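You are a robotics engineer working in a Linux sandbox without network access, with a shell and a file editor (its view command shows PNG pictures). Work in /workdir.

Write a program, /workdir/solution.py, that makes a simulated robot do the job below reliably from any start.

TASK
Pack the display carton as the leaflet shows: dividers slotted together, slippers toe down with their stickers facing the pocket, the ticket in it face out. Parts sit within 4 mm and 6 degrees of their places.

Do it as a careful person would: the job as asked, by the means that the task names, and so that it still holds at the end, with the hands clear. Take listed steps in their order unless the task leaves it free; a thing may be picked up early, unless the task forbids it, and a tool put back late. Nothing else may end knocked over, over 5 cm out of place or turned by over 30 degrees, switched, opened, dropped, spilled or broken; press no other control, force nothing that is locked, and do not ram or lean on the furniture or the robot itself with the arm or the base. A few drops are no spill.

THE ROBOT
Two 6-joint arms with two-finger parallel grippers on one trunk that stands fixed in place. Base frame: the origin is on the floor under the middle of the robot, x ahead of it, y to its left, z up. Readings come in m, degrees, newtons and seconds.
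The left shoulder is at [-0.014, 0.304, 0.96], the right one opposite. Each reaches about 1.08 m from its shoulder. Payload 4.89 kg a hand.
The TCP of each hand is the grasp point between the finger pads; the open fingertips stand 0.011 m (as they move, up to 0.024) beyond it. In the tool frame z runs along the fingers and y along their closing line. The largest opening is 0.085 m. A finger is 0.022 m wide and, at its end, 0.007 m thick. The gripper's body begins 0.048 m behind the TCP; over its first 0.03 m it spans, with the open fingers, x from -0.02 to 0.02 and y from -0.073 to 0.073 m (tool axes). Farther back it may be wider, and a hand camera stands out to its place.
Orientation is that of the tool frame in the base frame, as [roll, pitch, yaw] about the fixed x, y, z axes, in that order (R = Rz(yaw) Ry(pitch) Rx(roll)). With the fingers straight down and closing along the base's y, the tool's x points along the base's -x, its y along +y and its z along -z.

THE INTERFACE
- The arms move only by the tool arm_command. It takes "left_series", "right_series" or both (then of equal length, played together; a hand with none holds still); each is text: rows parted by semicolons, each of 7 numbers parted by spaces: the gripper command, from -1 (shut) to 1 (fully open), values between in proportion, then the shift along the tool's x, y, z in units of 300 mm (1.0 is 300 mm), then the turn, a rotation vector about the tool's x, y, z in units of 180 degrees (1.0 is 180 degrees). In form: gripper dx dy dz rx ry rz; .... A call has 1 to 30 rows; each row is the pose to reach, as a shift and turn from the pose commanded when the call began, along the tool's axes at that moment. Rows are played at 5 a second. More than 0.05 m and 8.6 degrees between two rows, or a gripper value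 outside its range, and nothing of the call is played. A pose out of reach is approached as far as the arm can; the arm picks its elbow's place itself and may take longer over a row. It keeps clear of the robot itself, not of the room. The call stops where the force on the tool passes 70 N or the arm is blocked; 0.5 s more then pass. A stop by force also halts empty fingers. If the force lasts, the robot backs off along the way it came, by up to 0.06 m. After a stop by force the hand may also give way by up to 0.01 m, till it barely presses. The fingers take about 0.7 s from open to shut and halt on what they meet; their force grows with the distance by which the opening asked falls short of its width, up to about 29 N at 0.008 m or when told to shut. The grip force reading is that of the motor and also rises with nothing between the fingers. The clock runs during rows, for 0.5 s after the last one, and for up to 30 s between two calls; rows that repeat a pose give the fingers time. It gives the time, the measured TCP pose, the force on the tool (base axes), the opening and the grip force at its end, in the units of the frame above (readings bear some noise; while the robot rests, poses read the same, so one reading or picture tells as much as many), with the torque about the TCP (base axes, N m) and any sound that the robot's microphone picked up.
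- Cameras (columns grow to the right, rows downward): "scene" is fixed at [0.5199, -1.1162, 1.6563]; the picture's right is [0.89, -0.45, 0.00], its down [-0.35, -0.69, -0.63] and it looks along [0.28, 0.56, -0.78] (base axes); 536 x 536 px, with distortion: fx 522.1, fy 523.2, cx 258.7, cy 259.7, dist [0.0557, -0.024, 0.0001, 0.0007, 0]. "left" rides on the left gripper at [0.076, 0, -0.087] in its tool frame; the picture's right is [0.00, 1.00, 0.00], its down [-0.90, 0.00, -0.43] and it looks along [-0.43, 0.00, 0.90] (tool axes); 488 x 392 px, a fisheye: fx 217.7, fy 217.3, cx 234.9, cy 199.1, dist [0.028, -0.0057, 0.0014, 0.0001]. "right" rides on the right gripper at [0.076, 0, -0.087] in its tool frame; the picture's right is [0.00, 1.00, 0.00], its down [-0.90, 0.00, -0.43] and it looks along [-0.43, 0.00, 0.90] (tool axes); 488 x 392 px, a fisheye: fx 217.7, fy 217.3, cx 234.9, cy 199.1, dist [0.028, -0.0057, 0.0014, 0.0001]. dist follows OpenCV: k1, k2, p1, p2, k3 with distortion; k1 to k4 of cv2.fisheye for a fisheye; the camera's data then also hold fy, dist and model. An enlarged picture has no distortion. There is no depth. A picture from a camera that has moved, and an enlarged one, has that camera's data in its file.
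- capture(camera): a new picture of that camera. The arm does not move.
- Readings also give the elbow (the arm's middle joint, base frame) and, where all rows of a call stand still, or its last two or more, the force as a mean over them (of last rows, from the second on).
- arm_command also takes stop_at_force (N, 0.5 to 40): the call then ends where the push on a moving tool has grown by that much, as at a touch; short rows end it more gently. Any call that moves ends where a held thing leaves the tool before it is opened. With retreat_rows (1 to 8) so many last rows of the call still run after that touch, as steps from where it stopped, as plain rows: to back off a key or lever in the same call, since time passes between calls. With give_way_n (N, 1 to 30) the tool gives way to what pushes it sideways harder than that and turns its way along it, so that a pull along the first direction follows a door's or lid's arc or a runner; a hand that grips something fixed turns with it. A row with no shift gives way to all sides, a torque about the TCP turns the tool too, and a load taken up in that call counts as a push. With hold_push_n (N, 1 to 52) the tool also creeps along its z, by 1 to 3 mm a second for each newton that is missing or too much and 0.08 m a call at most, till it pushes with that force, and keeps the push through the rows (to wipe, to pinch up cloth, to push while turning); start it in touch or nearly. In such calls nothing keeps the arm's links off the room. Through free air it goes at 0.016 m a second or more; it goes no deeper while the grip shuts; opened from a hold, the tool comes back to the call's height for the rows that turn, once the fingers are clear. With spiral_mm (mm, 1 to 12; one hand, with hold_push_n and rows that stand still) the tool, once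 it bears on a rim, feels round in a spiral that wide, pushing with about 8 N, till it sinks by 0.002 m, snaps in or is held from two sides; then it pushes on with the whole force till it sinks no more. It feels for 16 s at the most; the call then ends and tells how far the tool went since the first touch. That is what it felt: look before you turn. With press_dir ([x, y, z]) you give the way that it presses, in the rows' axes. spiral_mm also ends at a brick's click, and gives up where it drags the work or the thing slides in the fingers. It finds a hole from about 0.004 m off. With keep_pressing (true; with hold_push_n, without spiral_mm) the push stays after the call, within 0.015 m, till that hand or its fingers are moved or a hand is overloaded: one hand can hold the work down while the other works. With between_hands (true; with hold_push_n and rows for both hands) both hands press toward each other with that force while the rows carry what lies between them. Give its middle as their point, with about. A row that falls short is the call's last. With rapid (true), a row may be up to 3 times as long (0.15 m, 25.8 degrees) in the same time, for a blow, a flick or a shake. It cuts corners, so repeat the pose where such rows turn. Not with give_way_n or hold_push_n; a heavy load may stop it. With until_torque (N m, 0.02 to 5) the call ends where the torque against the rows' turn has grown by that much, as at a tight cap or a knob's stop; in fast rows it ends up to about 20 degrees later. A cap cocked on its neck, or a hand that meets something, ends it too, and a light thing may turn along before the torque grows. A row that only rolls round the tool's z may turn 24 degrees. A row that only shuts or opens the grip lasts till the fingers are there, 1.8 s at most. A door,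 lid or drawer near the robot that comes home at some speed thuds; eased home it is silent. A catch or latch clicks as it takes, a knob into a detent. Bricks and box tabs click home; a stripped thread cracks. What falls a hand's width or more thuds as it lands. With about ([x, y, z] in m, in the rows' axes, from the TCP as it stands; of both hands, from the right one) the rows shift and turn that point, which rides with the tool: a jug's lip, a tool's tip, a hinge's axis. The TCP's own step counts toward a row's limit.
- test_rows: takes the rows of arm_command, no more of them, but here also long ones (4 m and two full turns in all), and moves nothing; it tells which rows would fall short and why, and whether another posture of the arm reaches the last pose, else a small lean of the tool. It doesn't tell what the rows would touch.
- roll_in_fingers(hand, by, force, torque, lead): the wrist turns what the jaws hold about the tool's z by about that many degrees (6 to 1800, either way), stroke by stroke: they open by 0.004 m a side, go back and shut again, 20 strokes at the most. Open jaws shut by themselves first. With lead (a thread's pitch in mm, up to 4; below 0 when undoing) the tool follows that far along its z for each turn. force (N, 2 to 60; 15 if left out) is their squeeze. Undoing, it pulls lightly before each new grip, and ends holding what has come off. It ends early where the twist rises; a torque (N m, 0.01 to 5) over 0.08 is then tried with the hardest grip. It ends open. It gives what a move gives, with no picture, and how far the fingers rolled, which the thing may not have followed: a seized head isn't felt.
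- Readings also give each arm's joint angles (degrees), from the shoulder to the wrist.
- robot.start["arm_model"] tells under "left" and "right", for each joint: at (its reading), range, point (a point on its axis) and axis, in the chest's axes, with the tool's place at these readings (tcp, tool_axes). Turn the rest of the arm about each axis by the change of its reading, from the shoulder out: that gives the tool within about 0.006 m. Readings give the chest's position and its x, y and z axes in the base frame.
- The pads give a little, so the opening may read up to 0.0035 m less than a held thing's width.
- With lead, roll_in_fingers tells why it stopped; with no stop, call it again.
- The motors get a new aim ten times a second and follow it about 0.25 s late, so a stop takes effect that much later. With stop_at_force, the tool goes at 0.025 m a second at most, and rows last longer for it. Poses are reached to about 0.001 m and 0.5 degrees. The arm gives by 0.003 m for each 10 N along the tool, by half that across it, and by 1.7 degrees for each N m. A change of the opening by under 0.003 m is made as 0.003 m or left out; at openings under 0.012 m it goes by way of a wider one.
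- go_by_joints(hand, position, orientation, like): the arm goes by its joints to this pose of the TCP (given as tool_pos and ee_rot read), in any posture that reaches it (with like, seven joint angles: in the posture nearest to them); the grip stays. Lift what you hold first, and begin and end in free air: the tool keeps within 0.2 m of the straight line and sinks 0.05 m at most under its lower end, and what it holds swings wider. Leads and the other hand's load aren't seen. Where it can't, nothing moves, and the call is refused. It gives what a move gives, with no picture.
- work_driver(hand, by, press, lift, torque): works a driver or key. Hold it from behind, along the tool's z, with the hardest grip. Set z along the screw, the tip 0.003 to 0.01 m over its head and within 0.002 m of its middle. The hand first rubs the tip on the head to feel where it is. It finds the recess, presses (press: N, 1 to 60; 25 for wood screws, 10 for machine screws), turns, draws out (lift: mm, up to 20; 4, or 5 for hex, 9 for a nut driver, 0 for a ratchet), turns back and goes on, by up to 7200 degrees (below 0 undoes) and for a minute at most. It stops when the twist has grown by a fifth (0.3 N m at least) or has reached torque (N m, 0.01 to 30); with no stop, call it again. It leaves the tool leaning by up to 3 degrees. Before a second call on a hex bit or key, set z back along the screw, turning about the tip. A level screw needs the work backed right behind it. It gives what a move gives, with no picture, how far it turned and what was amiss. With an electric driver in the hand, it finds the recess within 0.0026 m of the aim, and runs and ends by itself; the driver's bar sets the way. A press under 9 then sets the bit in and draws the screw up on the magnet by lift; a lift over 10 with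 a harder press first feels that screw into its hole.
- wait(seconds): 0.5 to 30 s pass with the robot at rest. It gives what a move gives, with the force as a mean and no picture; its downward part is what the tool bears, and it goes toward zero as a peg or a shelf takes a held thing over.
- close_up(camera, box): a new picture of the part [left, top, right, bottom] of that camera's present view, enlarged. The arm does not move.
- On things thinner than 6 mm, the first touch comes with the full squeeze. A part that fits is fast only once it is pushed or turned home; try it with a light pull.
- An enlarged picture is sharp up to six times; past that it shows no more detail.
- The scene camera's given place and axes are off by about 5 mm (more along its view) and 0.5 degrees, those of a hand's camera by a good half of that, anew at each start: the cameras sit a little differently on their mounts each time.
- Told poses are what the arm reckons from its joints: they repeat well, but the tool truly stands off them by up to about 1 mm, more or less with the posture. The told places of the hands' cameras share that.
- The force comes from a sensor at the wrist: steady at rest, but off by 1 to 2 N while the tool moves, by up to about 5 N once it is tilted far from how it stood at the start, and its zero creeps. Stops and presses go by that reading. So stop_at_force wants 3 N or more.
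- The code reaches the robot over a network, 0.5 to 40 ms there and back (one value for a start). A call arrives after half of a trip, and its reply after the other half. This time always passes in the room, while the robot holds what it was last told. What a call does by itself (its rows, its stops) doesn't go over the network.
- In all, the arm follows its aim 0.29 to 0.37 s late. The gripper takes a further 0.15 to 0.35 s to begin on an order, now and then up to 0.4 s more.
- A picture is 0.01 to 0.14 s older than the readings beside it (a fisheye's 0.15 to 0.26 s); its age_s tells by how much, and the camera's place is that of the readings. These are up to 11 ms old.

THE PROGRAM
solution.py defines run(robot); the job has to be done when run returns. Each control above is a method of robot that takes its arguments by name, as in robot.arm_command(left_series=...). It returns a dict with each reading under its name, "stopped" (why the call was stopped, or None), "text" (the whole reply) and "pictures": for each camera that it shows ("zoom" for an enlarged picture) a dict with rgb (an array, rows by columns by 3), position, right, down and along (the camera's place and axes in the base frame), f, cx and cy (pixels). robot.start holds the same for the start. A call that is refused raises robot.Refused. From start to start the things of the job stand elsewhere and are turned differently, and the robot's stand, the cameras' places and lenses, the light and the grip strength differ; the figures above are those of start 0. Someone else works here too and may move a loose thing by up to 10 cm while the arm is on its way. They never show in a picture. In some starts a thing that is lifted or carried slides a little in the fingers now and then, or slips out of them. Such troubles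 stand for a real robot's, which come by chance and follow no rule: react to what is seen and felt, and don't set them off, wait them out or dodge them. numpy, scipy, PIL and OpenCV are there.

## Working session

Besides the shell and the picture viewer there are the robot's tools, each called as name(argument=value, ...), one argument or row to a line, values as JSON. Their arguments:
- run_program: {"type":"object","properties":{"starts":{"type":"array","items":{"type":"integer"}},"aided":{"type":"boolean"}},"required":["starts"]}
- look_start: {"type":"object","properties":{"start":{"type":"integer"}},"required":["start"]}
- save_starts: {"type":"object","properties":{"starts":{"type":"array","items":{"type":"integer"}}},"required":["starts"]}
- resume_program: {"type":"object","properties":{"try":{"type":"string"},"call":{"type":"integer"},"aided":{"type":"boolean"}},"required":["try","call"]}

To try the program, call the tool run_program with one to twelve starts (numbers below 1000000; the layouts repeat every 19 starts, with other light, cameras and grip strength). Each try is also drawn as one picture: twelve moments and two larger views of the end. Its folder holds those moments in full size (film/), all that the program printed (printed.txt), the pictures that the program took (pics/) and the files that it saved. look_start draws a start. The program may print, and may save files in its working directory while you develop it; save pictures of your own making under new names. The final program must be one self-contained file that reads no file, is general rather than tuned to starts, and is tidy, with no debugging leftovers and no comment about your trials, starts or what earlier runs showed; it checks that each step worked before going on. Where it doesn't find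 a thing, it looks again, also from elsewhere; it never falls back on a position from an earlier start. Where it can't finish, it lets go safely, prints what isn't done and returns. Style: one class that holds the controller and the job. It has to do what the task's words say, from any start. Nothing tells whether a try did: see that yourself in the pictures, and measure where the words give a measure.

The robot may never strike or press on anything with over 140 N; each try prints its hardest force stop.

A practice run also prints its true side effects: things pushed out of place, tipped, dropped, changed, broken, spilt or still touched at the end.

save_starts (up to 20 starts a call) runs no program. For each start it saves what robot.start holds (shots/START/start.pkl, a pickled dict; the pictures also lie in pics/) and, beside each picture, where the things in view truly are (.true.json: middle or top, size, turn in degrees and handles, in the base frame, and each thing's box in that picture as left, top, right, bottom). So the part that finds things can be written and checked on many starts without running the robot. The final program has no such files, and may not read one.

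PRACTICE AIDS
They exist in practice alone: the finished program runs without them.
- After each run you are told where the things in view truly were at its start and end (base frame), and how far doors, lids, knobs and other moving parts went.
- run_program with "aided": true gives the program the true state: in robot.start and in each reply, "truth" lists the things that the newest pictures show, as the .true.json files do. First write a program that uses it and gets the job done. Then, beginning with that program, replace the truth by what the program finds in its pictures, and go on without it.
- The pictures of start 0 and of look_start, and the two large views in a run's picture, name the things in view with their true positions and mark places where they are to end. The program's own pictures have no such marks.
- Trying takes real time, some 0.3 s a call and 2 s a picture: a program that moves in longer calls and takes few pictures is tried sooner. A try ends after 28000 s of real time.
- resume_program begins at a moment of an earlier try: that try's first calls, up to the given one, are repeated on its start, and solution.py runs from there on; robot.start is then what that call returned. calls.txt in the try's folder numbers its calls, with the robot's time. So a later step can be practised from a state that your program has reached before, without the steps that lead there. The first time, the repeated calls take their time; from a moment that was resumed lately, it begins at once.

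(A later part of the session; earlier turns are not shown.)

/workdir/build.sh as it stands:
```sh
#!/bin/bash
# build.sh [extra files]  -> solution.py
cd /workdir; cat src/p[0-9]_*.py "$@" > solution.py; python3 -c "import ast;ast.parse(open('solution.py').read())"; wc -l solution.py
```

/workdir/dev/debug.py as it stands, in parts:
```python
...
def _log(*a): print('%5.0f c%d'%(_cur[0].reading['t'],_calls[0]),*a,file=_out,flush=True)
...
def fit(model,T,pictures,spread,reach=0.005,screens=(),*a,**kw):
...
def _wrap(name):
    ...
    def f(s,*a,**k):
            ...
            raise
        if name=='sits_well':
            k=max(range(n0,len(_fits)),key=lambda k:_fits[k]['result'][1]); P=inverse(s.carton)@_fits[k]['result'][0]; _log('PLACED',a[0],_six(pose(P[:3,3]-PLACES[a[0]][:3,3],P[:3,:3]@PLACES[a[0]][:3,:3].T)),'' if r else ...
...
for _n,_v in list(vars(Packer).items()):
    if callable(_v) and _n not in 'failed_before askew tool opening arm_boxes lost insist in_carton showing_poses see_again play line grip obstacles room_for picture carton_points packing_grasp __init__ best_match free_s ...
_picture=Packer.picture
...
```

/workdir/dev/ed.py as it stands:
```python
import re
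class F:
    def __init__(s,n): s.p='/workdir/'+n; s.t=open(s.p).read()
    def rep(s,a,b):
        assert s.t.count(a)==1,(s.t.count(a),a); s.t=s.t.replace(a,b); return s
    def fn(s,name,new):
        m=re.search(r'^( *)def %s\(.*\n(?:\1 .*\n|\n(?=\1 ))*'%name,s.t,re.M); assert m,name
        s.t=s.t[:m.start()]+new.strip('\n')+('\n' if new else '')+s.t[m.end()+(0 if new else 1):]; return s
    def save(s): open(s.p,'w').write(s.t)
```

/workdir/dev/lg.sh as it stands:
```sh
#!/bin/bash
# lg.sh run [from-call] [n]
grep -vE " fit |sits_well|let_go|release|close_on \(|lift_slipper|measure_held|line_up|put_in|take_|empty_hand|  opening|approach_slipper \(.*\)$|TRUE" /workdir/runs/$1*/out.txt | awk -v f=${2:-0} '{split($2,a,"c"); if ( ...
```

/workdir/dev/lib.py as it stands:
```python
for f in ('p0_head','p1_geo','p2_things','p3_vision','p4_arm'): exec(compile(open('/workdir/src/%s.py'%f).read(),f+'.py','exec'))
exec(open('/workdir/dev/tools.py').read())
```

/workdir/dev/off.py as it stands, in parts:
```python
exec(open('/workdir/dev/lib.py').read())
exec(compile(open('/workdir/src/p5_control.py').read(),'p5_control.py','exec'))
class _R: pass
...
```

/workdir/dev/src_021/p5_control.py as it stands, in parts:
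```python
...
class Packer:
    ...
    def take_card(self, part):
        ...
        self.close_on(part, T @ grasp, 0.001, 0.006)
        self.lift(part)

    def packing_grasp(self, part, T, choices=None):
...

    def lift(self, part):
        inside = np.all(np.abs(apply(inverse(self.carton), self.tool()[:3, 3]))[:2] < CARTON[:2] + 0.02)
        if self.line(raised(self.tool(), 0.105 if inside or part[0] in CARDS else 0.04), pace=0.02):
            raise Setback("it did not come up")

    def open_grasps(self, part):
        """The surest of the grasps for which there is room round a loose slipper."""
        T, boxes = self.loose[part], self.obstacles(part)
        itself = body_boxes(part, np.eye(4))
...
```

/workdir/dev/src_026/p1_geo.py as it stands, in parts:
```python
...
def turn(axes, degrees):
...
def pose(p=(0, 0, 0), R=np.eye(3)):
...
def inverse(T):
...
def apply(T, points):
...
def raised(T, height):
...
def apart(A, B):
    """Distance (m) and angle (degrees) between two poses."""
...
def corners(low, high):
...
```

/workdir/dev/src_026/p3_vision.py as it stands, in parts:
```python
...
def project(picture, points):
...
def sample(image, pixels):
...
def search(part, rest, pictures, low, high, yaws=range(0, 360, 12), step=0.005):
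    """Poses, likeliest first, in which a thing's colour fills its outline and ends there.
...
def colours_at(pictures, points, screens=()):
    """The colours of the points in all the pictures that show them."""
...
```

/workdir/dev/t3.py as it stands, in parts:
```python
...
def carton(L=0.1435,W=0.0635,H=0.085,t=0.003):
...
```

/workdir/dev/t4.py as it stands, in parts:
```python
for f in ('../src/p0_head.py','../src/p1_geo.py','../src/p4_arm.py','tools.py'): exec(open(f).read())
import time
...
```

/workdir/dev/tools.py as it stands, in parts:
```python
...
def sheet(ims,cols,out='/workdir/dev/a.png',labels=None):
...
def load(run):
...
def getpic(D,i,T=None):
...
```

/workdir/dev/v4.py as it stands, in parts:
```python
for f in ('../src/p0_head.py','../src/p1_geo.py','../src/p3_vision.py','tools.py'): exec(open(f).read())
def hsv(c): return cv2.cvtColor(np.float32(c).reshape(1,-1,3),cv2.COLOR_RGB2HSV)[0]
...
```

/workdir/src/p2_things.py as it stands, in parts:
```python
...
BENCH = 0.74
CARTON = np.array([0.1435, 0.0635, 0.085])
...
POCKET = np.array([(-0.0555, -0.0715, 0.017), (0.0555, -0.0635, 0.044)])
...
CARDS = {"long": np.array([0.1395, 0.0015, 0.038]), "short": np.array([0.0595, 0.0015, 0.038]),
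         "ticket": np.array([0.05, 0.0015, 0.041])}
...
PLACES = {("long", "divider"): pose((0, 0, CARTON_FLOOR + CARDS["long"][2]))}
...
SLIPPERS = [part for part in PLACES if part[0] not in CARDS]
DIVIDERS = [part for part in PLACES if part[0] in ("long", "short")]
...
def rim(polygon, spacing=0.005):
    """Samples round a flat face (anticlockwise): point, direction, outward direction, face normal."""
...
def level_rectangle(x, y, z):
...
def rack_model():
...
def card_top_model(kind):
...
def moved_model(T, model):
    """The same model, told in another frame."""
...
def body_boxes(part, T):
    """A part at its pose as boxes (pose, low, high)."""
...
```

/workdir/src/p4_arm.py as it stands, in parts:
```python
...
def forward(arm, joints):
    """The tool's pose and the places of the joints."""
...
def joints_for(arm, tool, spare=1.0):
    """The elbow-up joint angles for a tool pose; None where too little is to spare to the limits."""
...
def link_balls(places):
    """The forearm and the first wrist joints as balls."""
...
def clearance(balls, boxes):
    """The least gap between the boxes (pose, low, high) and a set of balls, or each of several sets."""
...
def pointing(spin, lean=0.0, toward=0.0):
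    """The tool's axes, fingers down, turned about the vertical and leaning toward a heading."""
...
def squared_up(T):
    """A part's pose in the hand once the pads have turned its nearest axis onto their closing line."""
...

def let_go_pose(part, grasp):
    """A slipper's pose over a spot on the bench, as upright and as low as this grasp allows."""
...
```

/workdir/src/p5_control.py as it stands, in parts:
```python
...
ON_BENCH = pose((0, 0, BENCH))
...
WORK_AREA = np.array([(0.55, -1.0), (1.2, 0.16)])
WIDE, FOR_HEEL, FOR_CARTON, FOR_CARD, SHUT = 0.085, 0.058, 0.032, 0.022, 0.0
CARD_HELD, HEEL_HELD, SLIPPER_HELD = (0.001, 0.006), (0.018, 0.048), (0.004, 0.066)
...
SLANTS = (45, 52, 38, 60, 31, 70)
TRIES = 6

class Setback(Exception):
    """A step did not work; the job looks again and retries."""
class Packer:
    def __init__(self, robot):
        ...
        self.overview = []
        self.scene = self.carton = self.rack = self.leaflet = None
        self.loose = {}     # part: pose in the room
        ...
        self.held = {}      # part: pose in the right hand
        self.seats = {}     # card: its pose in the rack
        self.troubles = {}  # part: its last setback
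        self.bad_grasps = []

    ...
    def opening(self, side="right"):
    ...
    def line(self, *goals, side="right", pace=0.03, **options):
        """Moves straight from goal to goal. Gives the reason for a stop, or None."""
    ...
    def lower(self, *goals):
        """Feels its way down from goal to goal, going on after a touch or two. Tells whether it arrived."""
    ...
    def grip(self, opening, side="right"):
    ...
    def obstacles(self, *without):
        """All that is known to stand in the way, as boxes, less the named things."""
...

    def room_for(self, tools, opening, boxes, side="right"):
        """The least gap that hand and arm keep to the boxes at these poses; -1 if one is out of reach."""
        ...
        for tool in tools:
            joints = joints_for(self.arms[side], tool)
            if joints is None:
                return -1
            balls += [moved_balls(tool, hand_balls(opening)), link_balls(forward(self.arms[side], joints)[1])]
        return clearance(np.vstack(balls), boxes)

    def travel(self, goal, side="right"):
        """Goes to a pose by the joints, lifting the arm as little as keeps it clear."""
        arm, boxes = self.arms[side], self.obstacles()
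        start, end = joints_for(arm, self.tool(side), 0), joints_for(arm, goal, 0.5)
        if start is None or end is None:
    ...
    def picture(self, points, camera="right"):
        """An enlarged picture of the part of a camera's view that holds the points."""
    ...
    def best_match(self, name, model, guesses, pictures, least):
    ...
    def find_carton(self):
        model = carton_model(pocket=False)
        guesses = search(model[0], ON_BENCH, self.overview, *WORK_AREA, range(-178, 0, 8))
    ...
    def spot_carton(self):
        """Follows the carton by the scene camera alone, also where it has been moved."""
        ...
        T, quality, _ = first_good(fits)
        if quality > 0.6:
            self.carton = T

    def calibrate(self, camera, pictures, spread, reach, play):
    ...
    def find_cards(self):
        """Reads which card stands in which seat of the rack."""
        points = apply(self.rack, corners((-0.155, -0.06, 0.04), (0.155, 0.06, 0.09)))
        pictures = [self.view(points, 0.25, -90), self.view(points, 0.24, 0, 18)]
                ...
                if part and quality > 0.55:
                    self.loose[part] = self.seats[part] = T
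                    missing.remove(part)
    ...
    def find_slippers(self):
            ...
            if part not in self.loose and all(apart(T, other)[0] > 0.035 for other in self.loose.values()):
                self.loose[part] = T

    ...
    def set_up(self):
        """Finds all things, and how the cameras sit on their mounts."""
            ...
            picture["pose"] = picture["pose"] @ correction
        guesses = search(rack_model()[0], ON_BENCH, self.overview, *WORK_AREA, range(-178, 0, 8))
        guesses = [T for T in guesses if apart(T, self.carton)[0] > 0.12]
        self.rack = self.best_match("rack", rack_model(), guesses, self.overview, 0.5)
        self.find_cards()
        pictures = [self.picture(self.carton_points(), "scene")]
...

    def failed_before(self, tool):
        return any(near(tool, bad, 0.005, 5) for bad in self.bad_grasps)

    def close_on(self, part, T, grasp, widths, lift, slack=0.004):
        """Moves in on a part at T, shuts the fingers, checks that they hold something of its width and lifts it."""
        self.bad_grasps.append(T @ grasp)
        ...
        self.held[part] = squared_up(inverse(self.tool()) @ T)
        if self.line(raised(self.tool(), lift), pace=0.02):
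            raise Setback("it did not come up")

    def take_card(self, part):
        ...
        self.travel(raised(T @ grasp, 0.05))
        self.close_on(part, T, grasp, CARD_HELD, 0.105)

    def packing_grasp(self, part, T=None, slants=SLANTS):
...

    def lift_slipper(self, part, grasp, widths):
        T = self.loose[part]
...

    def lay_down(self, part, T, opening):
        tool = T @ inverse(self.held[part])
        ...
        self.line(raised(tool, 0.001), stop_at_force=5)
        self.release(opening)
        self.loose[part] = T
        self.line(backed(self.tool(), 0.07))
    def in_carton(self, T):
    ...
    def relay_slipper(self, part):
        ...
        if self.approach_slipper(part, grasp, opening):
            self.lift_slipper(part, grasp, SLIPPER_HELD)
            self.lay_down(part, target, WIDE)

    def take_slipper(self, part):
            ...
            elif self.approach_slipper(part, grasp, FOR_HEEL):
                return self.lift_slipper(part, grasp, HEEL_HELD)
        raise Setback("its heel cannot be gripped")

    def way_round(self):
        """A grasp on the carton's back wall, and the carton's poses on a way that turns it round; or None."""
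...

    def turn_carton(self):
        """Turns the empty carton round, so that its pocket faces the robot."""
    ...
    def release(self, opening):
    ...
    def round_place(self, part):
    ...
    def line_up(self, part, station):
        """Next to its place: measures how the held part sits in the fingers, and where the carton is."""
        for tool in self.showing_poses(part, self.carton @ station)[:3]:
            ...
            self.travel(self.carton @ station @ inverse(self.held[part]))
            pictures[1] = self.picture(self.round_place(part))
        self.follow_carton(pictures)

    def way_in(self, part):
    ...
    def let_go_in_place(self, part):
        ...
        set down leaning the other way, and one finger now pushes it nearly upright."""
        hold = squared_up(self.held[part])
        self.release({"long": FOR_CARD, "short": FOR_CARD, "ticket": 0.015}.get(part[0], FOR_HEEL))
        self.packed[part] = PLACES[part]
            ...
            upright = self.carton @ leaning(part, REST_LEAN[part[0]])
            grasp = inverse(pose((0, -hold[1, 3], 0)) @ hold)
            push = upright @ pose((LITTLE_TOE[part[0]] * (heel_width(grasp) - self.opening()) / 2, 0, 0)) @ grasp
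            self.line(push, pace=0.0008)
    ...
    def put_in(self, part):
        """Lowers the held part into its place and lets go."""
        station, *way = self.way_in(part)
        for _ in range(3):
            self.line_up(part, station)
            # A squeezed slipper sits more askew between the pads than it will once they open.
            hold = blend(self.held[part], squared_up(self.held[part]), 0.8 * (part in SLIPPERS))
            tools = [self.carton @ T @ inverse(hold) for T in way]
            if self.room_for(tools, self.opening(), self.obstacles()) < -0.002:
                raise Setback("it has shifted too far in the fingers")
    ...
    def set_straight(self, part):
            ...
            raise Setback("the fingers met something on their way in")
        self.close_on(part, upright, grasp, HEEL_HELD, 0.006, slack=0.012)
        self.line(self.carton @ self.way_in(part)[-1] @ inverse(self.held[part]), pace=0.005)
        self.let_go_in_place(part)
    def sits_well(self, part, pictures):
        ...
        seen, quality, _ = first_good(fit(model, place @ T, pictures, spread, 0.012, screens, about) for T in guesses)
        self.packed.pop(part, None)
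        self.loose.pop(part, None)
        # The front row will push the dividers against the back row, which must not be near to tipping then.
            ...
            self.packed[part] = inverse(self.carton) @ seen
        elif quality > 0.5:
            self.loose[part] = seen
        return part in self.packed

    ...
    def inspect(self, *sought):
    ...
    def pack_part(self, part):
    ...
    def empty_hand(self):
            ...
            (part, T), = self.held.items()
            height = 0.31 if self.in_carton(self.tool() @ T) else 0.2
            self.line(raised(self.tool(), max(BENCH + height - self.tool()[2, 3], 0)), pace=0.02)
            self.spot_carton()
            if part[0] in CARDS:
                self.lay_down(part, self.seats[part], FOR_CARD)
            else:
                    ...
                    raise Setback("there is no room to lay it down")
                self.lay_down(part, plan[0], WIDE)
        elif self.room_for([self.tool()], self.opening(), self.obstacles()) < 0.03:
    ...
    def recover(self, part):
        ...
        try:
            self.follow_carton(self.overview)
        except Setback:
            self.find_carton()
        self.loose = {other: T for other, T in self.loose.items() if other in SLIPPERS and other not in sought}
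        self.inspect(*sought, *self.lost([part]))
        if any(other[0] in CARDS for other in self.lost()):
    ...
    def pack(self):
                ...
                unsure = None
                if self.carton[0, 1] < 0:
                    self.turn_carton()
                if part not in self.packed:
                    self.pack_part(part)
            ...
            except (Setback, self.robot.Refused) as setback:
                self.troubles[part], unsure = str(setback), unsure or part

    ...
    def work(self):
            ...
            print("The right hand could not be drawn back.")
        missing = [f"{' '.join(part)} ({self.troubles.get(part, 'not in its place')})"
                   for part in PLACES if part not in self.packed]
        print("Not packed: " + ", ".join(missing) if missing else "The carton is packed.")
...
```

```bash
cd /workdir && python dev/sum.py 033 -p | cut -c1-220
```

```text
== 033_start24 652 c314 empty_hand
   c182 line_up Ry the held thing left the tool
   c193 Ry [ 5.7 -3. -1. 3.6 12.5 -0.5] q 0.26 f215
   placed Ld 0.4/0 Sd 0.2/0 Sd 0.5/0 Sd 0.3/0 Lg 3.1/1 Lb 2.8/1 Lp 1.9/2 Ly 2.0/1 Ry 0.6/2 Rp 1.9/2 Rb 1.6/2 Rg 0.8/3 Tc 1.0/0
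   true Lg 3.1 Lb 3.4 Lp 2.5 Ly 2.9 Ry 0.9 Rp 2.5 Rb 2.0 Rg 1.7
== 033_start30 227 c123 empty_hand
   c28 put_in Ld it has shifted too far in the fingers
   c45 Ld [ 0. -0.5 -3.7 0. 0. 0. ] q 0.22 f169
   c51 close_on Ld the fingers met something on their way in
   c63 Ld [ 0.1 -0.5 -3.9 0. -0.1 0. ] q 0.22 f191
   c69 close_on Ld the fingers met something on their way in
   c81 Ld [ 0.1 -0.4 -3.7 -0. -0.1 -0. ] q 0.22 f213
   c99 Ld [ 0. -0.5 -3.7 0. -0.1 0. ] q 0.21 f235
   c117 Ld [-0. -0.5 -3.7 0. -0. 0. ] q 0.22 f257
   placed Ld 3.7/0
   true Lg 512.3 Lb 254.6 Lp 424.7 Ly 355.8 Ry 360.5 Rp 316.0 Rb 293.7 Rg 353.0
== 033_start38 688 c354 empty_hand
   c10 find_carton the carton is not found
   c48 close_on Sd it did not come up
   c59 Sd [-0. -0.2 -1.3 -0.2 -0. -0. ] q 0.07 f194
   c82 close_on Sd it did not come up
   c93 Sd [ 0.3 -0. -1.2 -0. -0. 0. ] q 0.07 f221
   c337 Lg [ 3. -2. 0. 0.2 0.5 0.3] q 1.00 f324
   placed Ld 0.9/0 Sd 0.3/0 Sd 0.4/0 Sd 0.5/0 Lg 1.7/2 Lb 1.3/2 Lp 1.3/3 Ly 1.4/3 Ry 1.5/1 Rp 2.1/0 Rb 1.5/1 Rg 1.7/2 Tc 1.6/0
   true Lg 1.5 Lb 1.6 Lp 2.5 Ly 2.6 Ry 2.2 Rp 2.0 Rb 2.4 Rg 1.5
== 033_start39 588 c299 empty_hand
   c132 approach_slipper Ly it is not where it was
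   c142 Ly [-1.4 -0.8 -0.2 1. -5.3 1.5] q 0.18 f199
   c151 close_on Ly it did not come up
   placed Ld 0.2/0 Sd 0.3/0 Sd 0.5/0 Sd 0.6/0 Lg 2.6/0 Lb 2.3/1 Lp 2.9/0 Ly 2.5/0 Ry 1.1/2 Rp 0.9/2 Rb 1.1/1 Rg 0.6/3 Tc 1.1/0
   true Lg 2.6 Lb 2.4 Lp 3.2 Ly 2.2 Ry 1.7 Rp 1.6 Rb 2.2 Rg 0.6
== 033_start40 612 c317 empty_hand
   c82 approach_slipper Lg it is not where it was
   c92 Lg [ -0.5 7.2 6. -23.8 -4.1 -0.2] q 0.26 f184
   c283 Lp [ 3.5 -1.5 0. 0.1 0.6 0.3] q 0.99 f270
   placed Ld 0.3/0 Sd 0.5/0 Sd 0.4/0 Sd 0.8/0 Lg 2.8/0 Lb 1.5/2 Lp 2.5/2 Ly 2.5/1 Ry 1.8/1 Rp 1.4/1 Rb 1.6/1 Rg 0.4/2 Tc 1.3/0
   true Lg 1.8 Lb 0.8 Lp 2.5 Ly 2.2 Ry 2.7 Rp 2.1 Rb 2.1 Rg 1.4
== 033_start41 584 c296 empty_hand
   c10 find_carton the carton is not found
   placed Ld 0.4/0 Sd 0.1/0 Sd 0.1/0 Sd 0.4/0 Lg 2.7/2 Lb 2.9/1 Lp 1.7/4 Ly 2.8/1 Ry 1.6/1 Rp 2.1/1 Rb 1.7/1 Rg 1.6/1 Tc 1.3/0
   true Lg 2.3 Lb 3.5 Lp 3.3 Ly 2.7 Ry 2.3 Rp 3.6 Rb 2.8 Rg 2.9
calibrate median 0.90 0.77@41:58 0.78@30:28 0.79@40:27 0.80@39:27 0.81@38:58
follow_carton median 0.94 0.64@38:192 0.65@30:189 0.65@30:255 0.66@30:167 0.66@30:211
measure_held median 0.89 0.22@24:267 0.24@24:269 0.28@41:245 0.30@41:242 0.30@41:247
sits_well median 0.83 0.07@38:194 0.07@38:221 0.10@24:216 0.10@24:218 0.11@24:217
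see_again median 0.97 0.02@39:193 0.04@40:177 0.08@39:260 0.79@41:257 0.86@38:213
spot_carton median 0.35 0.10@30:163 0.10@30:166 0.13@30:164 0.19@39:241 0.22@39:239
first placements 40 mean [ 1.3 -0.4  0.1 -0.6 -2.3  0.2] sd [1.4 1.4 1.  3.8 1.9 0.5] x [-5.7  0.5  1.1  1.6  1.9  2.   2.8]
```

```bash
cd /workdir; sed -i "s/if name=='sits_well':/if name=='sits_well' and max(f['result'][1] for f in _fits[n0:])>0.35:/" dev/debug.py; grep -E " c(2[0-9]|3[0-8]) " runs/033_start30/out.txt | sed -E "s/ +/ /g" | cut -c1-170 | grep -v "take_\|line_up\|release"| head -24; for s in 38 41; do grep -E " c(8|10) +fit" runs/033_start$s/out.txt | sed -E "s/ +/ /g; s/cam.*//" | sort -k7 -r | awk '{n[$2]++; if (n[$2]<3) print}'; done
```

```text
 50 c20 close_on ('long', 'divider') (0.001, 0.006) 0.105
 57 c23 opening 2.9 32.1 [ 0.6 -0.9 -0.9 -0. 0.2 -0. ]
 57 c23 put_in ('long', 'divider')
 59 c24 measure_held ('long', 'divider')
 59 c26 fit 157 measure_held q 0.84 [-1.3 0.6 -2.6 -0.4 2.4 0.1] cam [-0.4 -0.3 0. 0. 0. 0. ] [10, 11]
 62 c28 fit 158 follow_carton q 0.97 [ 0.5 -0.1 0.2 0. 0. -0. ] cam [0.3 0.1 0. 0. 0. 0. ] [10, 12]
 62 c28 SETBACK in put_in ('long', 'divider') it has shifted too far in the fingers
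 62 c28 recover ('long', 'divider')
 62 c28 empty_hand
 65 c30 spot_carton
 65 c31 fit 159 spot_carton q 0.70 [-0.7 -0.2 0.1 0. 0. -0. ] cam [0. 0.1 0. 0. 0. 0. ] [13]
 65 c31 fit 160 spot_carton q 0.70 [ 1.9 -3.5 0.1 0. 0. -0. ] cam [0. 0. 0. 0. 0. 0.] [13]
 65 c31 fit 161 spot_carton q 0.70 [16.6 -2.3 0. 0. 0. -0. ] cam [-0.1 -0.1 0. 0. 0. 0. ] [13]
 65 c31 fit 162 spot_carton q 0.69 [ 2.1 11. 0.1 0. 0. -8. ] cam [-0.1 0.2 0. 0. 0. 0. ] [13]
 65 c31 fit 163 spot_carton q 0.10 [ 3.4 -10.1 -0. 0. 0. -2.5] cam [ 0. -0.1 0. 0. 0. 0. ] [13]
 65 c31 fit 164 spot_carton q 0.13 [-2.3 3. 0. 0. 0. -0. ] cam [0. 0.1 0. 0. 0. 0. ] [13]
 65 c31 fit 165 spot_carton q 0.28 [-1.6 2.9 0.1 0. 0. 0.1] cam [-0. 0.1 0. 0. 0. 0. ] [13]
 65 c31 fit 166 spot_carton q 0.10 [-1.8 -1.2 0. 0. 0. 2.5] cam [0. 0. 0. 0. 0. 0.] [13]
 65 c31 lay_down ('long', 'divider') 0.022
 69 c33 touch row 2 (right hand): the force on the tool changed by as muc [0.9, 0.3, 1.5] 0.0029
 72 c35 MOVED long divider [0.785, -0.422, 0.802] -92.0 -> [0.764, -0.422, 0.79] -90.0 42 [0.761, 0.82] tool [0.79, -0.4, 0.91]
 74 c35 survey
 13 c8 fit 17 best_match q 0.62 [ 0.7 -17.8 -1.6 0. 0. -10. ] 
 13 c8 fit 14 best_match q 0.60 [ 2.2 3.1 -2.1 0. 0. -2. ] 
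 19 c10 fit 28 best_match q 0.40 [ 2.5 0.7 -0.4 0. 0. -0.3] 
 14 c8 fit 14 best_match q 0.73 [ 0.3 -0.4 -2.9 0. 0. -2.3] 
 14 c8 fit 20 best_match q 0.72 [ 2.3 14.4 -2.8 0. 0. -10.4] 
 19 c10 fit 28 best_match q 0.50 [ 2.1 -0.3 -1.4 0. 0. -0.4] 
```

```bash
cd /workdir && python dev/ms.py 0.6 4 033.38:f28 033.41:f28 033.30:f157:0 033.30:p21 
```

```text
(no output)
```

View /workdir/dev/a.png

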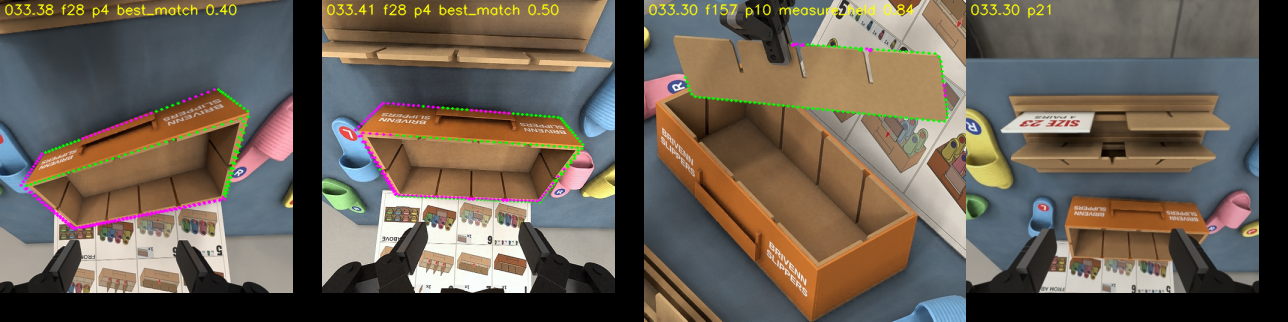

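```bash
cd /workdir && for d in runs/0[12]* runs/03*; do [ -f $d/out.txt ] && awk -v d=${d#runs/} '/close_on \(|line_up \(|lay_down \(|put_in \(/{w=$3" "$4$5} /held thing left/ && /STOP/ && $NF<0.015 {print d,$2,w,"row",$5, $NF}' $d/out.txt; done | tr -d "(')" | uniq | head -30; grep -E "MOVED short" runs/033_start38/out.txt | head -4 | cut -c1-200;  python dev/ms.py 0.7 2 033.38:p7 033.38:p8 >/dev/null; python - <<'E'
exec(open('/workdir/dev/lib.py').read())
D=load('033_start38'); print([(i,p['tag']) for i,p in enumerate(D['pics'][:16])])
for c,n,t in D['truth']:
    if 46<=c<=50 or 80<=c<=84: print(c,[(u['centre'],u['tilt']) for u in t if 'short' in u['name']])
E
```

```text
021_start3 c78 put_in left,green row 4 0.0
021_start7 c315 close_on right,green row 1 0.0
025_start7 c278 close_on right,green row 4 0.0
026_start10 c246 close_on right,pink row 5 0.012
026_start10 c344 line_up right,green row 7 0.0
026_start16 c368 line_up right,green row 7 0.0008
026_start18 c23 close_on long,divider row 5 0.0
033_start24 c182 line_up right,yellow row 7 0.0
033_start38 c48 close_on short,divider row 5 0.0
033_start38 c82 close_on short,divider row 7 0.0
033_start39 c151 close_on left,yellow row 5 0.0113
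  156 c82 MOVED short divider [0.693, -0.393, 0.786] -90.0 -> [0.693, -0.384, 0.786] -90.0 0 [0.748, 0.824] tool [0.69, -0.37, 0.92]
[(0, 'set_up'), (1, 'view'), (2, 'view'), (3, 'view'), (4, 'view'), (5, 'set_up'), (6, 'view'), (7, 'view'), (8, 'view'), (9, 'view'), (10, 'view'), (11, 'view'), (12, 'view'), (13, 'view'), (14, 'set_up'), (15, 'measure_held')]
46 [([0.693, -0.393, 0.786], 0), ([0.693, -0.547, 0.786], 0), ([0.648, -0.393, 0.786], 0)]
47 [([0.693, -0.393, 0.786], 0), ([0.692, -0.547, 0.786], 0), ([0.648, -0.393, 0.786], 0)]
48 [([0.693, -0.393, 0.786], 0), ([0.693, -0.547, 0.786], 0), ([0.648, -0.393, 0.786], 0)]
49 [([0.693, -0.393, 0.786], 0), ([0.693, -0.547, 0.786], 0), ([0.648, -0.393, 0.786], 0)]
50 [([0.693, -0.393, 0.786], 0), ([0.693, -0.547, 0.786], 0), ([0.648, -0.393, 0.786], 0)]
80 [([0.693, -0.393, 0.786], 0), ([0.899, -0.417, 0.782], 0), ([0.648, -0.393, 0.786], 0)]
81 [([0.693, -0.393, 0.786], 0), ([0.899, -0.417, 0.782], 0), ([0.648, -0.393, 0.786], 0)]
82 [([0.693, -0.384, 0.786], 0), ([0.899, -0.417, 0.782], 0), ([0.648, -0.393, 0.786], 0)]
83 [([0.693, -0.384, 0.786], 0), ([0.899, -0.417, 0.782], 0), ([0.648, -0.393, 0.786], 0)]
84 [([0.693, -0.384, 0.786], 0), ([0.899, -0.417, 0.782], 0), ([0.648, -0.393, 0.786], 0)]
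```

```bash
cd /workdir/dev && cat > e.py <<'E'
from ed import F
f=F('src/p2_things.py')
f.fn('carton_model','''
def carton_model(rough=False):
    """The rough model has no pocket, and suits a camera whose place is not yet known well."""
    inner = rim(level_rectangle(*(CARTON - (0.003, 0.003, 0))), 0.008)
    inner[:, 2] *= -1
    body, tolerance = corners(CARTON * (-1, -1, 0), CARTON), 0.001 if rough else 0.0002
    return [{"solids": [body] if rough else [body, corners(*POCKET)], "colour": "card", "tolerance": tolerance},
            {"rims": inner, "colour": "vivid", "tolerance": tolerance}]
''').save()
f=F('src/p3_vision.py')
f.t+='''

def shows_print(T, pictures, screens):
    """Whether the red print of the ticket is seen on the side where it belongs."""
    face = [(x, -CARDS["ticket"][1], z) for x in np.linspace(-0.04, 0.04, 40) for z in np.linspace(0.012, 0.03, 8)]
    red, green, blue = colours_at(pictures, apply(T, face), [*screens, *body_boxes(("ticket", "card"), T)]).T
    return np.sum(red > 1.4 * np.maximum(green, blue)) >= 0.06 * len(red)
'''
f.save()
f=F('src/p5_control.py')
f.rep('carton_model(pocket=False)','carton_model(rough=True)')
f.rep('''        guesses = search(rack_model()[0], ON_BENCH, self.overview, *WORK_AREA, range(-178, 0, 8))
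        guesses = [T for T in guesses if apart(T, self.carton)[0] > 0.12]
        self.rack = self.best_match("rack", rack_model(), guesses, self.overview, 0.5)
''','')
f.rep('''        """Reads which card stands in which seat of the rack."""
''','''        """Finds the rack, and reads which card stands in which of its seats."""
        guesses = search(rack_model()[0], ON_BENCH, self.overview, *WORK_AREA, range(-178, 0, 8))
        guesses = [T for T in guesses if apart(T, self.carton)[0] > 0.12]
        self.rack = self.best_match("rack", rack_model(), guesses, self.overview, 0.5)
''')
f.rep('''    def room_for(self, tools, opening, boxes, side="right"):''','''    def room_for(self, tools, opening, boxes, spare=1.0):''')
f.rep('''            joints = joints_for(self.arms[side], tool)
''','''            joints = joints_for(self.arms["right"], tool, spare)
''')
f.rep('link_balls(forward(self.arms[side], joints)[1])]','link_balls(forward(self.arms["right"], joints)[1])]')
f.rep('joints_for(arm, goal, 0.5)','joints_for(arm, goal, 0.3)')
f.rep('self.room_for(tools, self.opening(), self.obstacles()) < -0.002','self.room_for(tools, self.opening(), self.obstacles(), 0.3) < -0.002')
f.fn('follow_carton','''
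    def carton_seen(self, pictures):
        """Updates the carton's pose from pictures, and tells whether it is about where it was."""
        dividers = [part for part in DIVIDERS if part in self.packed]
        model = carton_model() + [moved_model(PLACES[part], card_top_model(part[0]))[0] for part in dividers]
        screens = self.screens("carton", *dividers)
        T, quality, _ = fit(model, self.carton, pictures, (0.003, 0.003, 0.0003, 0, 0, 1.5), 0.008, screens)
        if quality > 0.55:
            self.carton = raised(T, (BENCH - T[2, 3]) / 2)
        return quality > 0.55

    def follow_carton(self, pictures):
        if not self.carton_seen(pictures):
            raise Setback("the carton is not where it was")
''')
f.rep('''        try:
            self.follow_carton(self.overview)
        except Setback:
            self.find_carton()
''','''        if not self.carton_seen(self.overview):
            self.find_carton()
''')
f.rep('''        if quality > 0.6:
            self.carton = T
''','''        if quality > 0.5:
            self.carton = T
''')
f.rep('''            pictures[1] = self.picture(self.round_place(part))
        self.follow_carton(pictures)
''','''            pictures[1] = self.picture(self.round_place(part))
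        return self.carton_seen(pictures)
''')
f.rep('''"""Next to its place: measures how the held part sits in the fingers, and where the carton is."""''','''"""Next to its place: measures how the held part sits in the fingers. Tells whether the carton is there."""''')
f.rep('''            self.line_up(part, station)
''','''            if not self.line_up(part, station):
                self.spot_carton()
                continue
''')
f.fn('way_round','''
    def way_for_carton(self):
        """A grasp on the carton's near wall, and its poses on the way to facing the robot within easy reach."""
        boxes, back = self.obstacles("bench", "carton"), np.sign(self.carton[0, 1])
        edges = np.vstack([rim(level_rectangle(CARTON[0], -POCKET[0, 1], z), 0.02)[:, 0] for z in (0, CARTON[2])])
        for share, spin, sense in itertools.product((1, 0.5, 0), (0, 180), (1, -1)):
            grasp = pose((0, back * (0.0035 - CARTON[1]), CARTON[2] - 0.008), pointing(spin))
            end = pose((0, -back * share * np.clip(self.carton_distance() + 0.012 - EASY_REACH, 0, 0.035), 0))
            poses = [raised(end, 0.002), end]
            if back < 0:
                poses = [pose((0, 0, 0.12)), *(pose((0, 0.08, 0.12), turn("z", sense * a)) for a in range(0, 181, 45)),
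                         *(end @ pose((0, 0, z), turn("z", 180)) for z in (0.1, 0.02, 0))]
            poses = [self.carton @ T for T in poses]
            joints = [joints_for(self.arms["right"], T @ grasp, 0.3) for T in poses]
            if (all(angles is not None for angles in joints) and np.abs(np.diff(joints, axis=0)).max() < 90
                    and min(clearance(np.c_[apply(T, edges), 0 * edges[:, 0]], boxes) for T in poses) > 0.01):
                return grasp, poses
        raise Setback("the carton cannot be brought within reach")

    def carton_distance(self):
        return np.hypot(*self.carton[:2, 3] - self.arms["right"]["points"][0, :2])
''')
f.fn('turn_carton','''
    def arrange_carton(self):
        """Turns the empty carton round if its pocket faces away, and draws it nearer if it stands far off."""
        if self.packed or self.carton[0, 1] > 0 and self.carton_distance() < EASY_REACH:
            return
        grasp, poses = self.way_for_carton()
        self.asked["right"] = FOR_CARTON
        self.travel(raised(self.carton @ grasp, 0.06))
        self.line(self.carton @ grasp, stop_at_force=8)
        self.grip(SHUT)
        if not 0.003 < self.opening() < 0.01:
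            raise Setback("the fingers did not get hold of the carton")
        if self.line(*(T @ grasp for T in poses[:-1]), pace=0.015):
            self.line(poses[0] @ grasp, self.carton @ grasp, stop_at_force=10)
            raise Setback("the carton did not come along")
        self.line(poses[-1] @ grasp, stop_at_force=8)
        self.carton = poses[-1]
        self.grip(FOR_CARTON)
        self.line(raised(self.tool(), 0.06))
        self.inspect()
''')
f.rep('''                if self.carton[0, 1] < 0:
                    self.turn_carton()
''','''                self.arrange_carton()
''')
f.rep('TRIES = 6','EASY_REACH = 0.96\nTRIES = 6')
f.rep('''        self.close_on(part, T, grasp, CARD_HELD, 0.105)
''','''        self.seat = T
        self.close_on(part, T, grasp, CARD_HELD, 0.105)

    def put_back(self, part):
        """Returns the held card to where it was taken from, feeling for the slot."""
        tool = self.seat @ inverse(centred(self.held[part]))
        self.travel(raised(tool, 0.1))
        for aside in (0, 0.0015, -0.0015, 0.003, -0.003):
            self.line(raised(tool @ pose((0, aside, 0)), 0.035))
            if self.lower(tool @ pose((0, aside / 2, 0))):
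                break
        self.release(FOR_CARD)
        self.line(raised(self.tool(), 0.07))
''')
f.rep('self.lay_down(part, self.seats[part], FOR_CARD)','self.put_back(part)')
f.rep('self.loose[part] = self.seats[part] = T','self.loose[part] = T')
f.rep('''        self.seats = {}     # card: its pose in the rack
''','')
f.rep('self.scene = self.carton = self.rack = self.leaflet = None','self.scene = self.carton = self.rack = self.leaflet = self.seat = None')
f.rep('def lay_down(self, part, T, opening):','def lay_down(self, part, T):')
f.rep('''        self.release(opening)
        self.loose[part] = T''','''        self.release(WIDE)
        self.loose[part] = T''')
f.rep('self.lay_down(part, target, WIDE)','self.lay_down(part, target)').rep('self.lay_down(part, plan[0], WIDE)','self.lay_down(part, plan[0])')
f.rep('''        hold = squared_up(self.held[part])
        self.release(''','''        grasp = inverse(centred(self.held[part]))
        self.release(''')
f.rep('''            grasp = inverse(pose((0, -hold[1, 3], 0)) @ hold)
''','')
f.save()
f=F('src/p4_arm.py')
f.rep('''def let_go_pose(''','''def centred(T):
    """The same, and midway between the pads."""
    T = squared_up(T)
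    return pose((0, -T[1, 3], 0)) @ T


def let_go_pose(''').save()
E
python e.py; sed -i "s/'failed_before askew/'carton_distance carton_seen failed_before askew/" debug.py; cat > t.py <<'E'
exec(open('/workdir/dev/off.py').read())
ims=[];lab=[];seen=set();sh=[]
for d in sorted(glob.glob('/workdir/runs/0[23]*/log.pkl'),reverse=True):
    try: D=load(d); st=pickle.loads(D['states'][0][1])
    except Exception: continue
    n=int(d.split('start')[1].split('/')[0])
    for f in D['fits']:
        if f['name']=='sits_well' and 'solids' in f['model'][0] and len(f['model'])==1 and f['result'][1]>0.5 and 'gain' in D['pics'][0]:
            P=[getpic(D,i,T) for i,T in f['pics']]; T=f['result'][0]
            face = [(x, -0.0015, z) for x in np.linspace(-0.04, 0.04, 40) for z in np.linspace(0.012, 0.03, 8)]
            r,g,b=colours_at(P,apply(T,face),[*f['args'][2],*body_boxes(('ticket','card'),T)]).T; sh.append((round(float(np.mean(r>1.4*np.maximum(g,b))),2),len(r)))
    if n%19 in seen or 'scene' not in st: continue
    seen.add(n%19); p=getpic(D,0,st['scene']['pose']); L=st['leaflet']@pose(R=turn('x',-28))
    g=np.array([[(x,0,z) for x in np.linspace(-0.0,0.21,150)] for z in np.linspace(0.12,0.02,70)])
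    ims.append(sample(p['rgb'],project(p,apply(L,g)))); lab.append(n%19)
    if n%19 in(8,11,0): print(n,np.hypot(*st['carton'][:2,3]-st['arms']['right']['points'][0,:2]))
sheet(ims,6,labels=lab); print(sorted(sh)[:8],len(sh))
E
python t.py 2>&1 | tail
```

```text
38 0.8575325837990873
8 0.8799337626566666
30 0.8928105540212669
[(0.15, 640), (0.2, 640), (0.2, 640), (0.2, 640), (0.23, 640), (0.27, 640), (0.27, 640), (0.38, 320)] 62
```

View /workdir/dev/a.png

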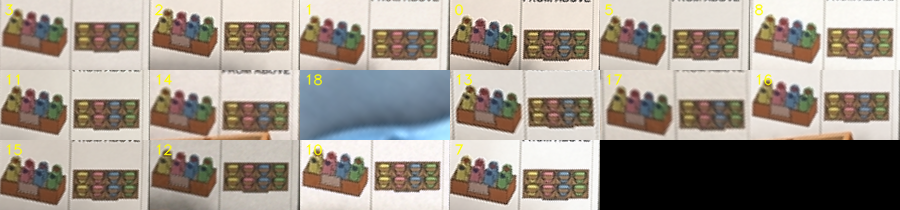

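```bash
cd /workdir/dev && cat > e.py <<'E'
from ed import F
f=F('src/p5_control.py')
f.rep('EASY_REACH = 0.96','EASY_REACH = 0.882')
f.rep('self.carton_distance() + 0.012 - EASY_REACH','self.carton_distance() + 0.015 - EASY_REACH')
f.rep('''        self.packed.pop(part, None)
''','''        if part[0] == "ticket" and not shows_print(seen, pictures, screens):
            seen = seen @ pose(R=turn("z", 180))
        self.packed.pop(part, None)
''')
f.rep('''f"{' '.join(part)} ({self.troubles.get(part, 'not in its place')})"
                   for part in PLACES if part not in self.packed]''','''" ".join(part) + self.troubles.get(part, "") for part in PLACES if part not in self.packed]''')
f.rep('unsure = str(setback),','unsure = f" ({setback})",')
f.save()
E
python e.py; cat > j.py <<'E'
def job(p):
    p.set_up()
    p.arrange_carton()
    for part in [*DIVIDERS[:3],('ticket','card')]:
        try:
            p.take_card(part); p.line_up(part,p.way_in(part)[0]); p.recover(part); _log('FOUND',part in p.loose)
            p.pack_part(part)
        except Setback as e: p.recover(part)
    p.hands_clear()
E
cd ..; ./build.sh dev/debug.py dev/j.py
```

```text
1593 solution.py
```

run_program(
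  starts=[30],
  aided=true,
)

```text
start 30: the program ran to its end; ended at 88 s after 45 calls; force stops 0; side effects: display long is still touched; picture: runs/034_start30/film.png
truly, at the start (base frame, m): display carton middle [0.949, -0.376, 0.782], turned -94.0 degrees; long divider middle [0.788, -0.42, 0.786], turned -90.0 degrees; size ticket middle [0.698, -0.497, 0.789], turned -90.0 degrees; short divider middle [0.743, -0.343, 0.786], turned -90.0 degrees; short divider middle [0.743, -0.497, 0.786], turned -90.0 degrees; short divider middle [0.698, -0.343, 0.786], turned -90.0 degrees; left yellow toddler slipper middle [0.965, -0.006, 0.766], turned 38.0 degrees; right yellow toddler slipper middle [0.77, -0.648, 0.766], turned -98.0 degrees; left pink toddler slipper middle [0.749, -0.79, 0.766], turned -111.0 degrees; right pink toddler slipper middle [0.933, -0.148, 0.766], turned 76.0 degrees; left blue toddler slipper middle [0.949, -0.602, 0.766], turned -111.0 degrees; right blue toddler slipper middle [0.741, -0.147, 0.766], turned -88.0 degrees; left green toddler slipper middle [0.785, 0.002, 0.766], turned 48.0 degrees; right green toddler slipper middle [0.896, -0.79, 0.766], turned -4.0 degrees; hinge pin middle [0.729, 0.16, 0.757], turned -90.0 degrees; cartridge fuse middle [0.725, 0.234, 0.759], turned -90.0 degrees
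truly, at the end (base frame, m): display carton middle [0.923, -0.373, 0.782], turned -94.0 degrees; long divider middle [0.924, -0.374, 0.992], turned -94.0 degrees; size ticket middle [0.698, -0.497, 0.789], turned -90.0 degrees; short divider middle [0.743, -0.343, 0.786], turned -90.0 degrees; short divider middle [0.743, -0.497, 0.786], turned -90.0 degrees; short divider middle [0.698, -0.343, 0.786], turned -90.0 degrees; left yellow toddler slipper middle [0.965, -0.006, 0.766], turned 38.0 degrees; right yellow toddler slipper middle [0.77, -0.648, 0.766], turned -98.0 degrees; left pink toddler slipper middle [0.749, -0.79, 0.766], turned -111.0 degrees; right pink toddler slipper middle [0.933, -0.148, 0.766], turned 76.0 degrees; left blue toddler slipper middle [0.949, -0.602, 0.766], turned -111.0 degrees; right blue toddler slipper middle [0.741, -0.147, 0.766], turned -88.0 degrees; left green toddler slipper middle [0.785, 0.002, 0.766], turned 48.0 degrees; right green toddler slipper middle [0.896, -0.79, 0.766], turned -4.0 degrees; leaflet middle [1.163, -0.458, 0.873], turned -94.0 degrees
EXC ~^^^^^^^^^^^^^^^^^^^
  File "solution.py", line 849, in travel
    raise Setback("a pose is out of reach")
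<run_path>.Setback: a pose is out of reach
```

```bash
cd /workdir && dev/lg.sh 034 0 200 | grep -E "MOVED|touch|STOP|SETB|FOUND|PLACED|put_back|Error|cpu" | head -40
```

```text
 36 c19 cpu find_slippers 10
 36 c19 cpu set_up 16
 55 c23 MOVED display carton [0.948, -0.375, 0.782] -94.0 -> [0.923, -0.373, 0.783] -94.0 0 [0.74, 0.826]
 85 c42 put_back ld
 85 c42 SETBACK in put_back ld a pose is out of reach
 88 c45 put_back ld
 88 c45 SETBACK in put_back ld a pose is out of reach
 self.put_back(part)
 File "solution.py", line 1089, in put_back
 self.put_back(part)
 File "solution.py", line 1089, in put_back
```

```bash
cd /workdir/dev && cat > e.py <<'E'
from ed import F
f=F('src/p5_control.py')
f.rep('joints_for(arm, self.tool(side), 0)','joints_for(arm, self.tool(side), -1)')
f.rep('''            height = 0.31 if self.in_carton(self.tool() @ T) else 0.2
            self.line(raised(self.tool(), max(BENCH + height - self.tool()[2, 3], 0)), pace=0.02)
''','''            self.lift(part)
''')
f.fn('lift_slipper','')
f.rep('''    def failed_before(self''','''    def lift(self, part):
        """Lifts the held part out of the rack or the carton, or off the bench."""
        T = self.tool() @ self.held[part]
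        clear = BENCH + (0.15 if part[0] in CARDS else 0.25 if self.in_carton(T) else 0)
        if self.line(raised(self.tool(), max(clear - T[2, 3], 0.04 * (part in SLIPPERS))), pace=0.02):
            raise Setback("it did not come up")

    def failed_before(self''')
f.rep('''        if self.line(raised(self.tool(), lift), pace=0.02):
            raise Setback("it did not come up")
''','')
f.rep('''widths, lift, slack=0.004):
        """Moves in on a part at T, shuts the fingers, checks that they hold something of its width and lifts it."""''','''widths, slack=0.004):
        """Moves in on a part at T, shuts the fingers, and checks that they hold something of its width."""''')
f.rep('''CARD_HELD, 0.105)
''','''CARD_HELD)
''')
f.rep('''            self.lift_slipper(part, grasp, SLIPPER_HELD)
''','''            self.close_on(part, self.loose[part], grasp, SLIPPER_HELD)
            self.lift(part)
''')
f.rep('self.lift_slipper(part, grasp, HEEL_HELD)','self.close_on(part, self.loose[part], grasp, HEEL_HELD)')
f.rep('''HEEL_HELD, 0.006, slack=0.012)
        self.line(self.carton''','''HEEL_HELD, slack=0.012)
        self.line(raised(self.tool(), 0.006), self.carton''')
f.rep('''        station, *way = self.way_in(part)
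''','''        station, *way = self.way_in(part)
        self.lift(part)
''')
f.rep('"""Lowers the held part into its place and lets go."""','"""Lifts the held part, lowers it into its place and lets go."""')
f.save()
E
python e.py; sed -i 's/p.take_card(part); /p.take_card(part); p.lift(part); /' j.py; sed -i "s/'carton_distance /'lift carton_distance /" debug.py; cd ..; ./build.sh dev/debug.py dev/j.py
```

```text
1595 solution.py
```

run_program(
  starts=[30],
  aided=true,
)

```text
start 30: the program ran to its end; ended at 405 s after 227 calls; force stops 0; side effects: none; picture: runs/035_start30/film.png
truly, at the start (base frame, m): display carton middle [0.949, -0.376, 0.782], turned -94.0 degrees; long divider middle [0.788, -0.42, 0.786], turned -90.0 degrees; size ticket middle [0.698, -0.497, 0.789], turned -90.0 degrees; short divider middle [0.743, -0.343, 0.786], turned -90.0 degrees; short divider middle [0.743, -0.497, 0.786], turned -90.0 degrees; short divider middle [0.698, -0.343, 0.786], turned -90.0 degrees; left yellow toddler slipper middle [0.965, -0.006, 0.766], turned 38.0 degrees; right yellow toddler slipper middle [0.77, -0.648, 0.766], turned -98.0 degrees; left pink toddler slipper middle [0.749, -0.79, 0.766], turned -111.0 degrees; right pink toddler slipper middle [0.933, -0.148, 0.766], turned 76.0 degrees; left blue toddler slipper middle [0.949, -0.602, 0.766], turned -111.0 degrees; right blue toddler slipper middle [0.741, -0.147, 0.766], turned -88.0 degrees; left green toddler slipper middle [0.785, 0.002, 0.766], turned 48.0 degrees; right green toddler slipper middle [0.896, -0.79, 0.766], turned -4.0 degrees; hinge pin middle [0.729, 0.16, 0.757], turned -90.0 degrees; cartridge fuse middle [0.725, 0.234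, 0.759], turned -90.0 degrees
truly, at the end (base frame, m): display carton middle [0.925, -0.372, 0.782], turned -94.0 degrees; long divider middle [0.929, -0.371, 0.782], turned -94.0 degrees; size ticket middle [0.696, -0.496, 0.789], turned -90.0 degrees; short divider middle [0.929, -0.371, 0.782], turned -3.0 degrees; short divider middle [0.934, -0.303, 0.782], turned -3.0 degrees; short divider middle [0.698, -0.343, 0.786], turned -90.0 degrees; left yellow toddler slipper middle [0.965, -0.006, 0.766], turned 38.0 degrees; right yellow toddler slipper middle [0.77, -0.648, 0.766], turned -98.0 degrees; left pink toddler slipper middle [0.749, -0.79, 0.766], turned -111.0 degrees; right pink toddler slipper middle [0.933, -0.148, 0.766], turned 76.0 degrees; left blue toddler slipper middle [0.949, -0.602, 0.766], turned -111.0 degrees; right blue toddler slipper middle [0.741, -0.147, 0.766], turned -88.0 degrees; left green toddler slipper middle [0.785, 0.002, 0.766], turned 48.0 degrees; right green toddler slipper middle [0.896, -0.79, 0.766], turned -4.0 degrees
```

```bash
cd /workdir && dev/lg.sh 035 0 200 | grep -E "MOVED|touch|STOP|SETB|FOUND|PLACED|put_back|Error|cpu" | head -40
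```

```text
 38 c19 cpu find_slippers 10
 38 c19 cpu set_up 18
 57 c23 MOVED display carton [0.949, -0.376, 0.783] -94.0 -> [0.922, -0.374, 0.783] -94.0 0 [0.741, 0.826]
 86 c42 put_back ld
 90 c45 touch row 2 (right hand): the force on the tool changed by as muc [0.3, 0.6, 0.6] 0.0029
 92 c46 touch row 1 (right hand): the force on the tool changed by as muc [1.0, 1.0, -0.3] 0.0029
 120 c63 FOUND True
 138 c74 touch row 5 (right hand): the force on the tool changed by as muc [0.8, 0.4, 1.3] 0.0029
 146 c78 PLACED ld [ 0. 0.3 -0.2 -0. 0. -0.1] 
 165 c90 put_back sd1
 198 c109 FOUND True
 217 c120 touch row 5 (right hand): the force on the tool changed by as muc [0.3, 0.8, 1.4] 0.0029
 221 c121 touch row 3 (right hand): the force on the tool changed by as muc [0.1, 1.1, 2.0] 0.0029
 223 c122 touch row 2 (right hand): the force on the tool changed by as muc [0.4, 0.9, 1.3] 0.0029
 242 c135 PLACED sd1 [ 0.1 -0.1 0.1 0. -0. 0.5] 
 262 c147 put_back sd2
 267 c150 touch row 4 (right hand): the force on the tool changed by as muc [0.0, 0.3, 1.7] 0.0029
 296 c166 FOUND True
 324 c181 PLACED sd2 [-0.2 0.2 -0.3 -0.1 0. 0.1] 
 343 c193 put_back tc
 366 c208 PLACED tc [ 0.7 0.7 -2.1 1.1 -0.7 -0.4] 
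 377 c212 FOUND False
 377 c212 SETBACK in pack_part tc it is not found
 390 c222 PLACED tc [ 0.9 0.8 -1.8 1.2 -0.7 -0.5] 
```

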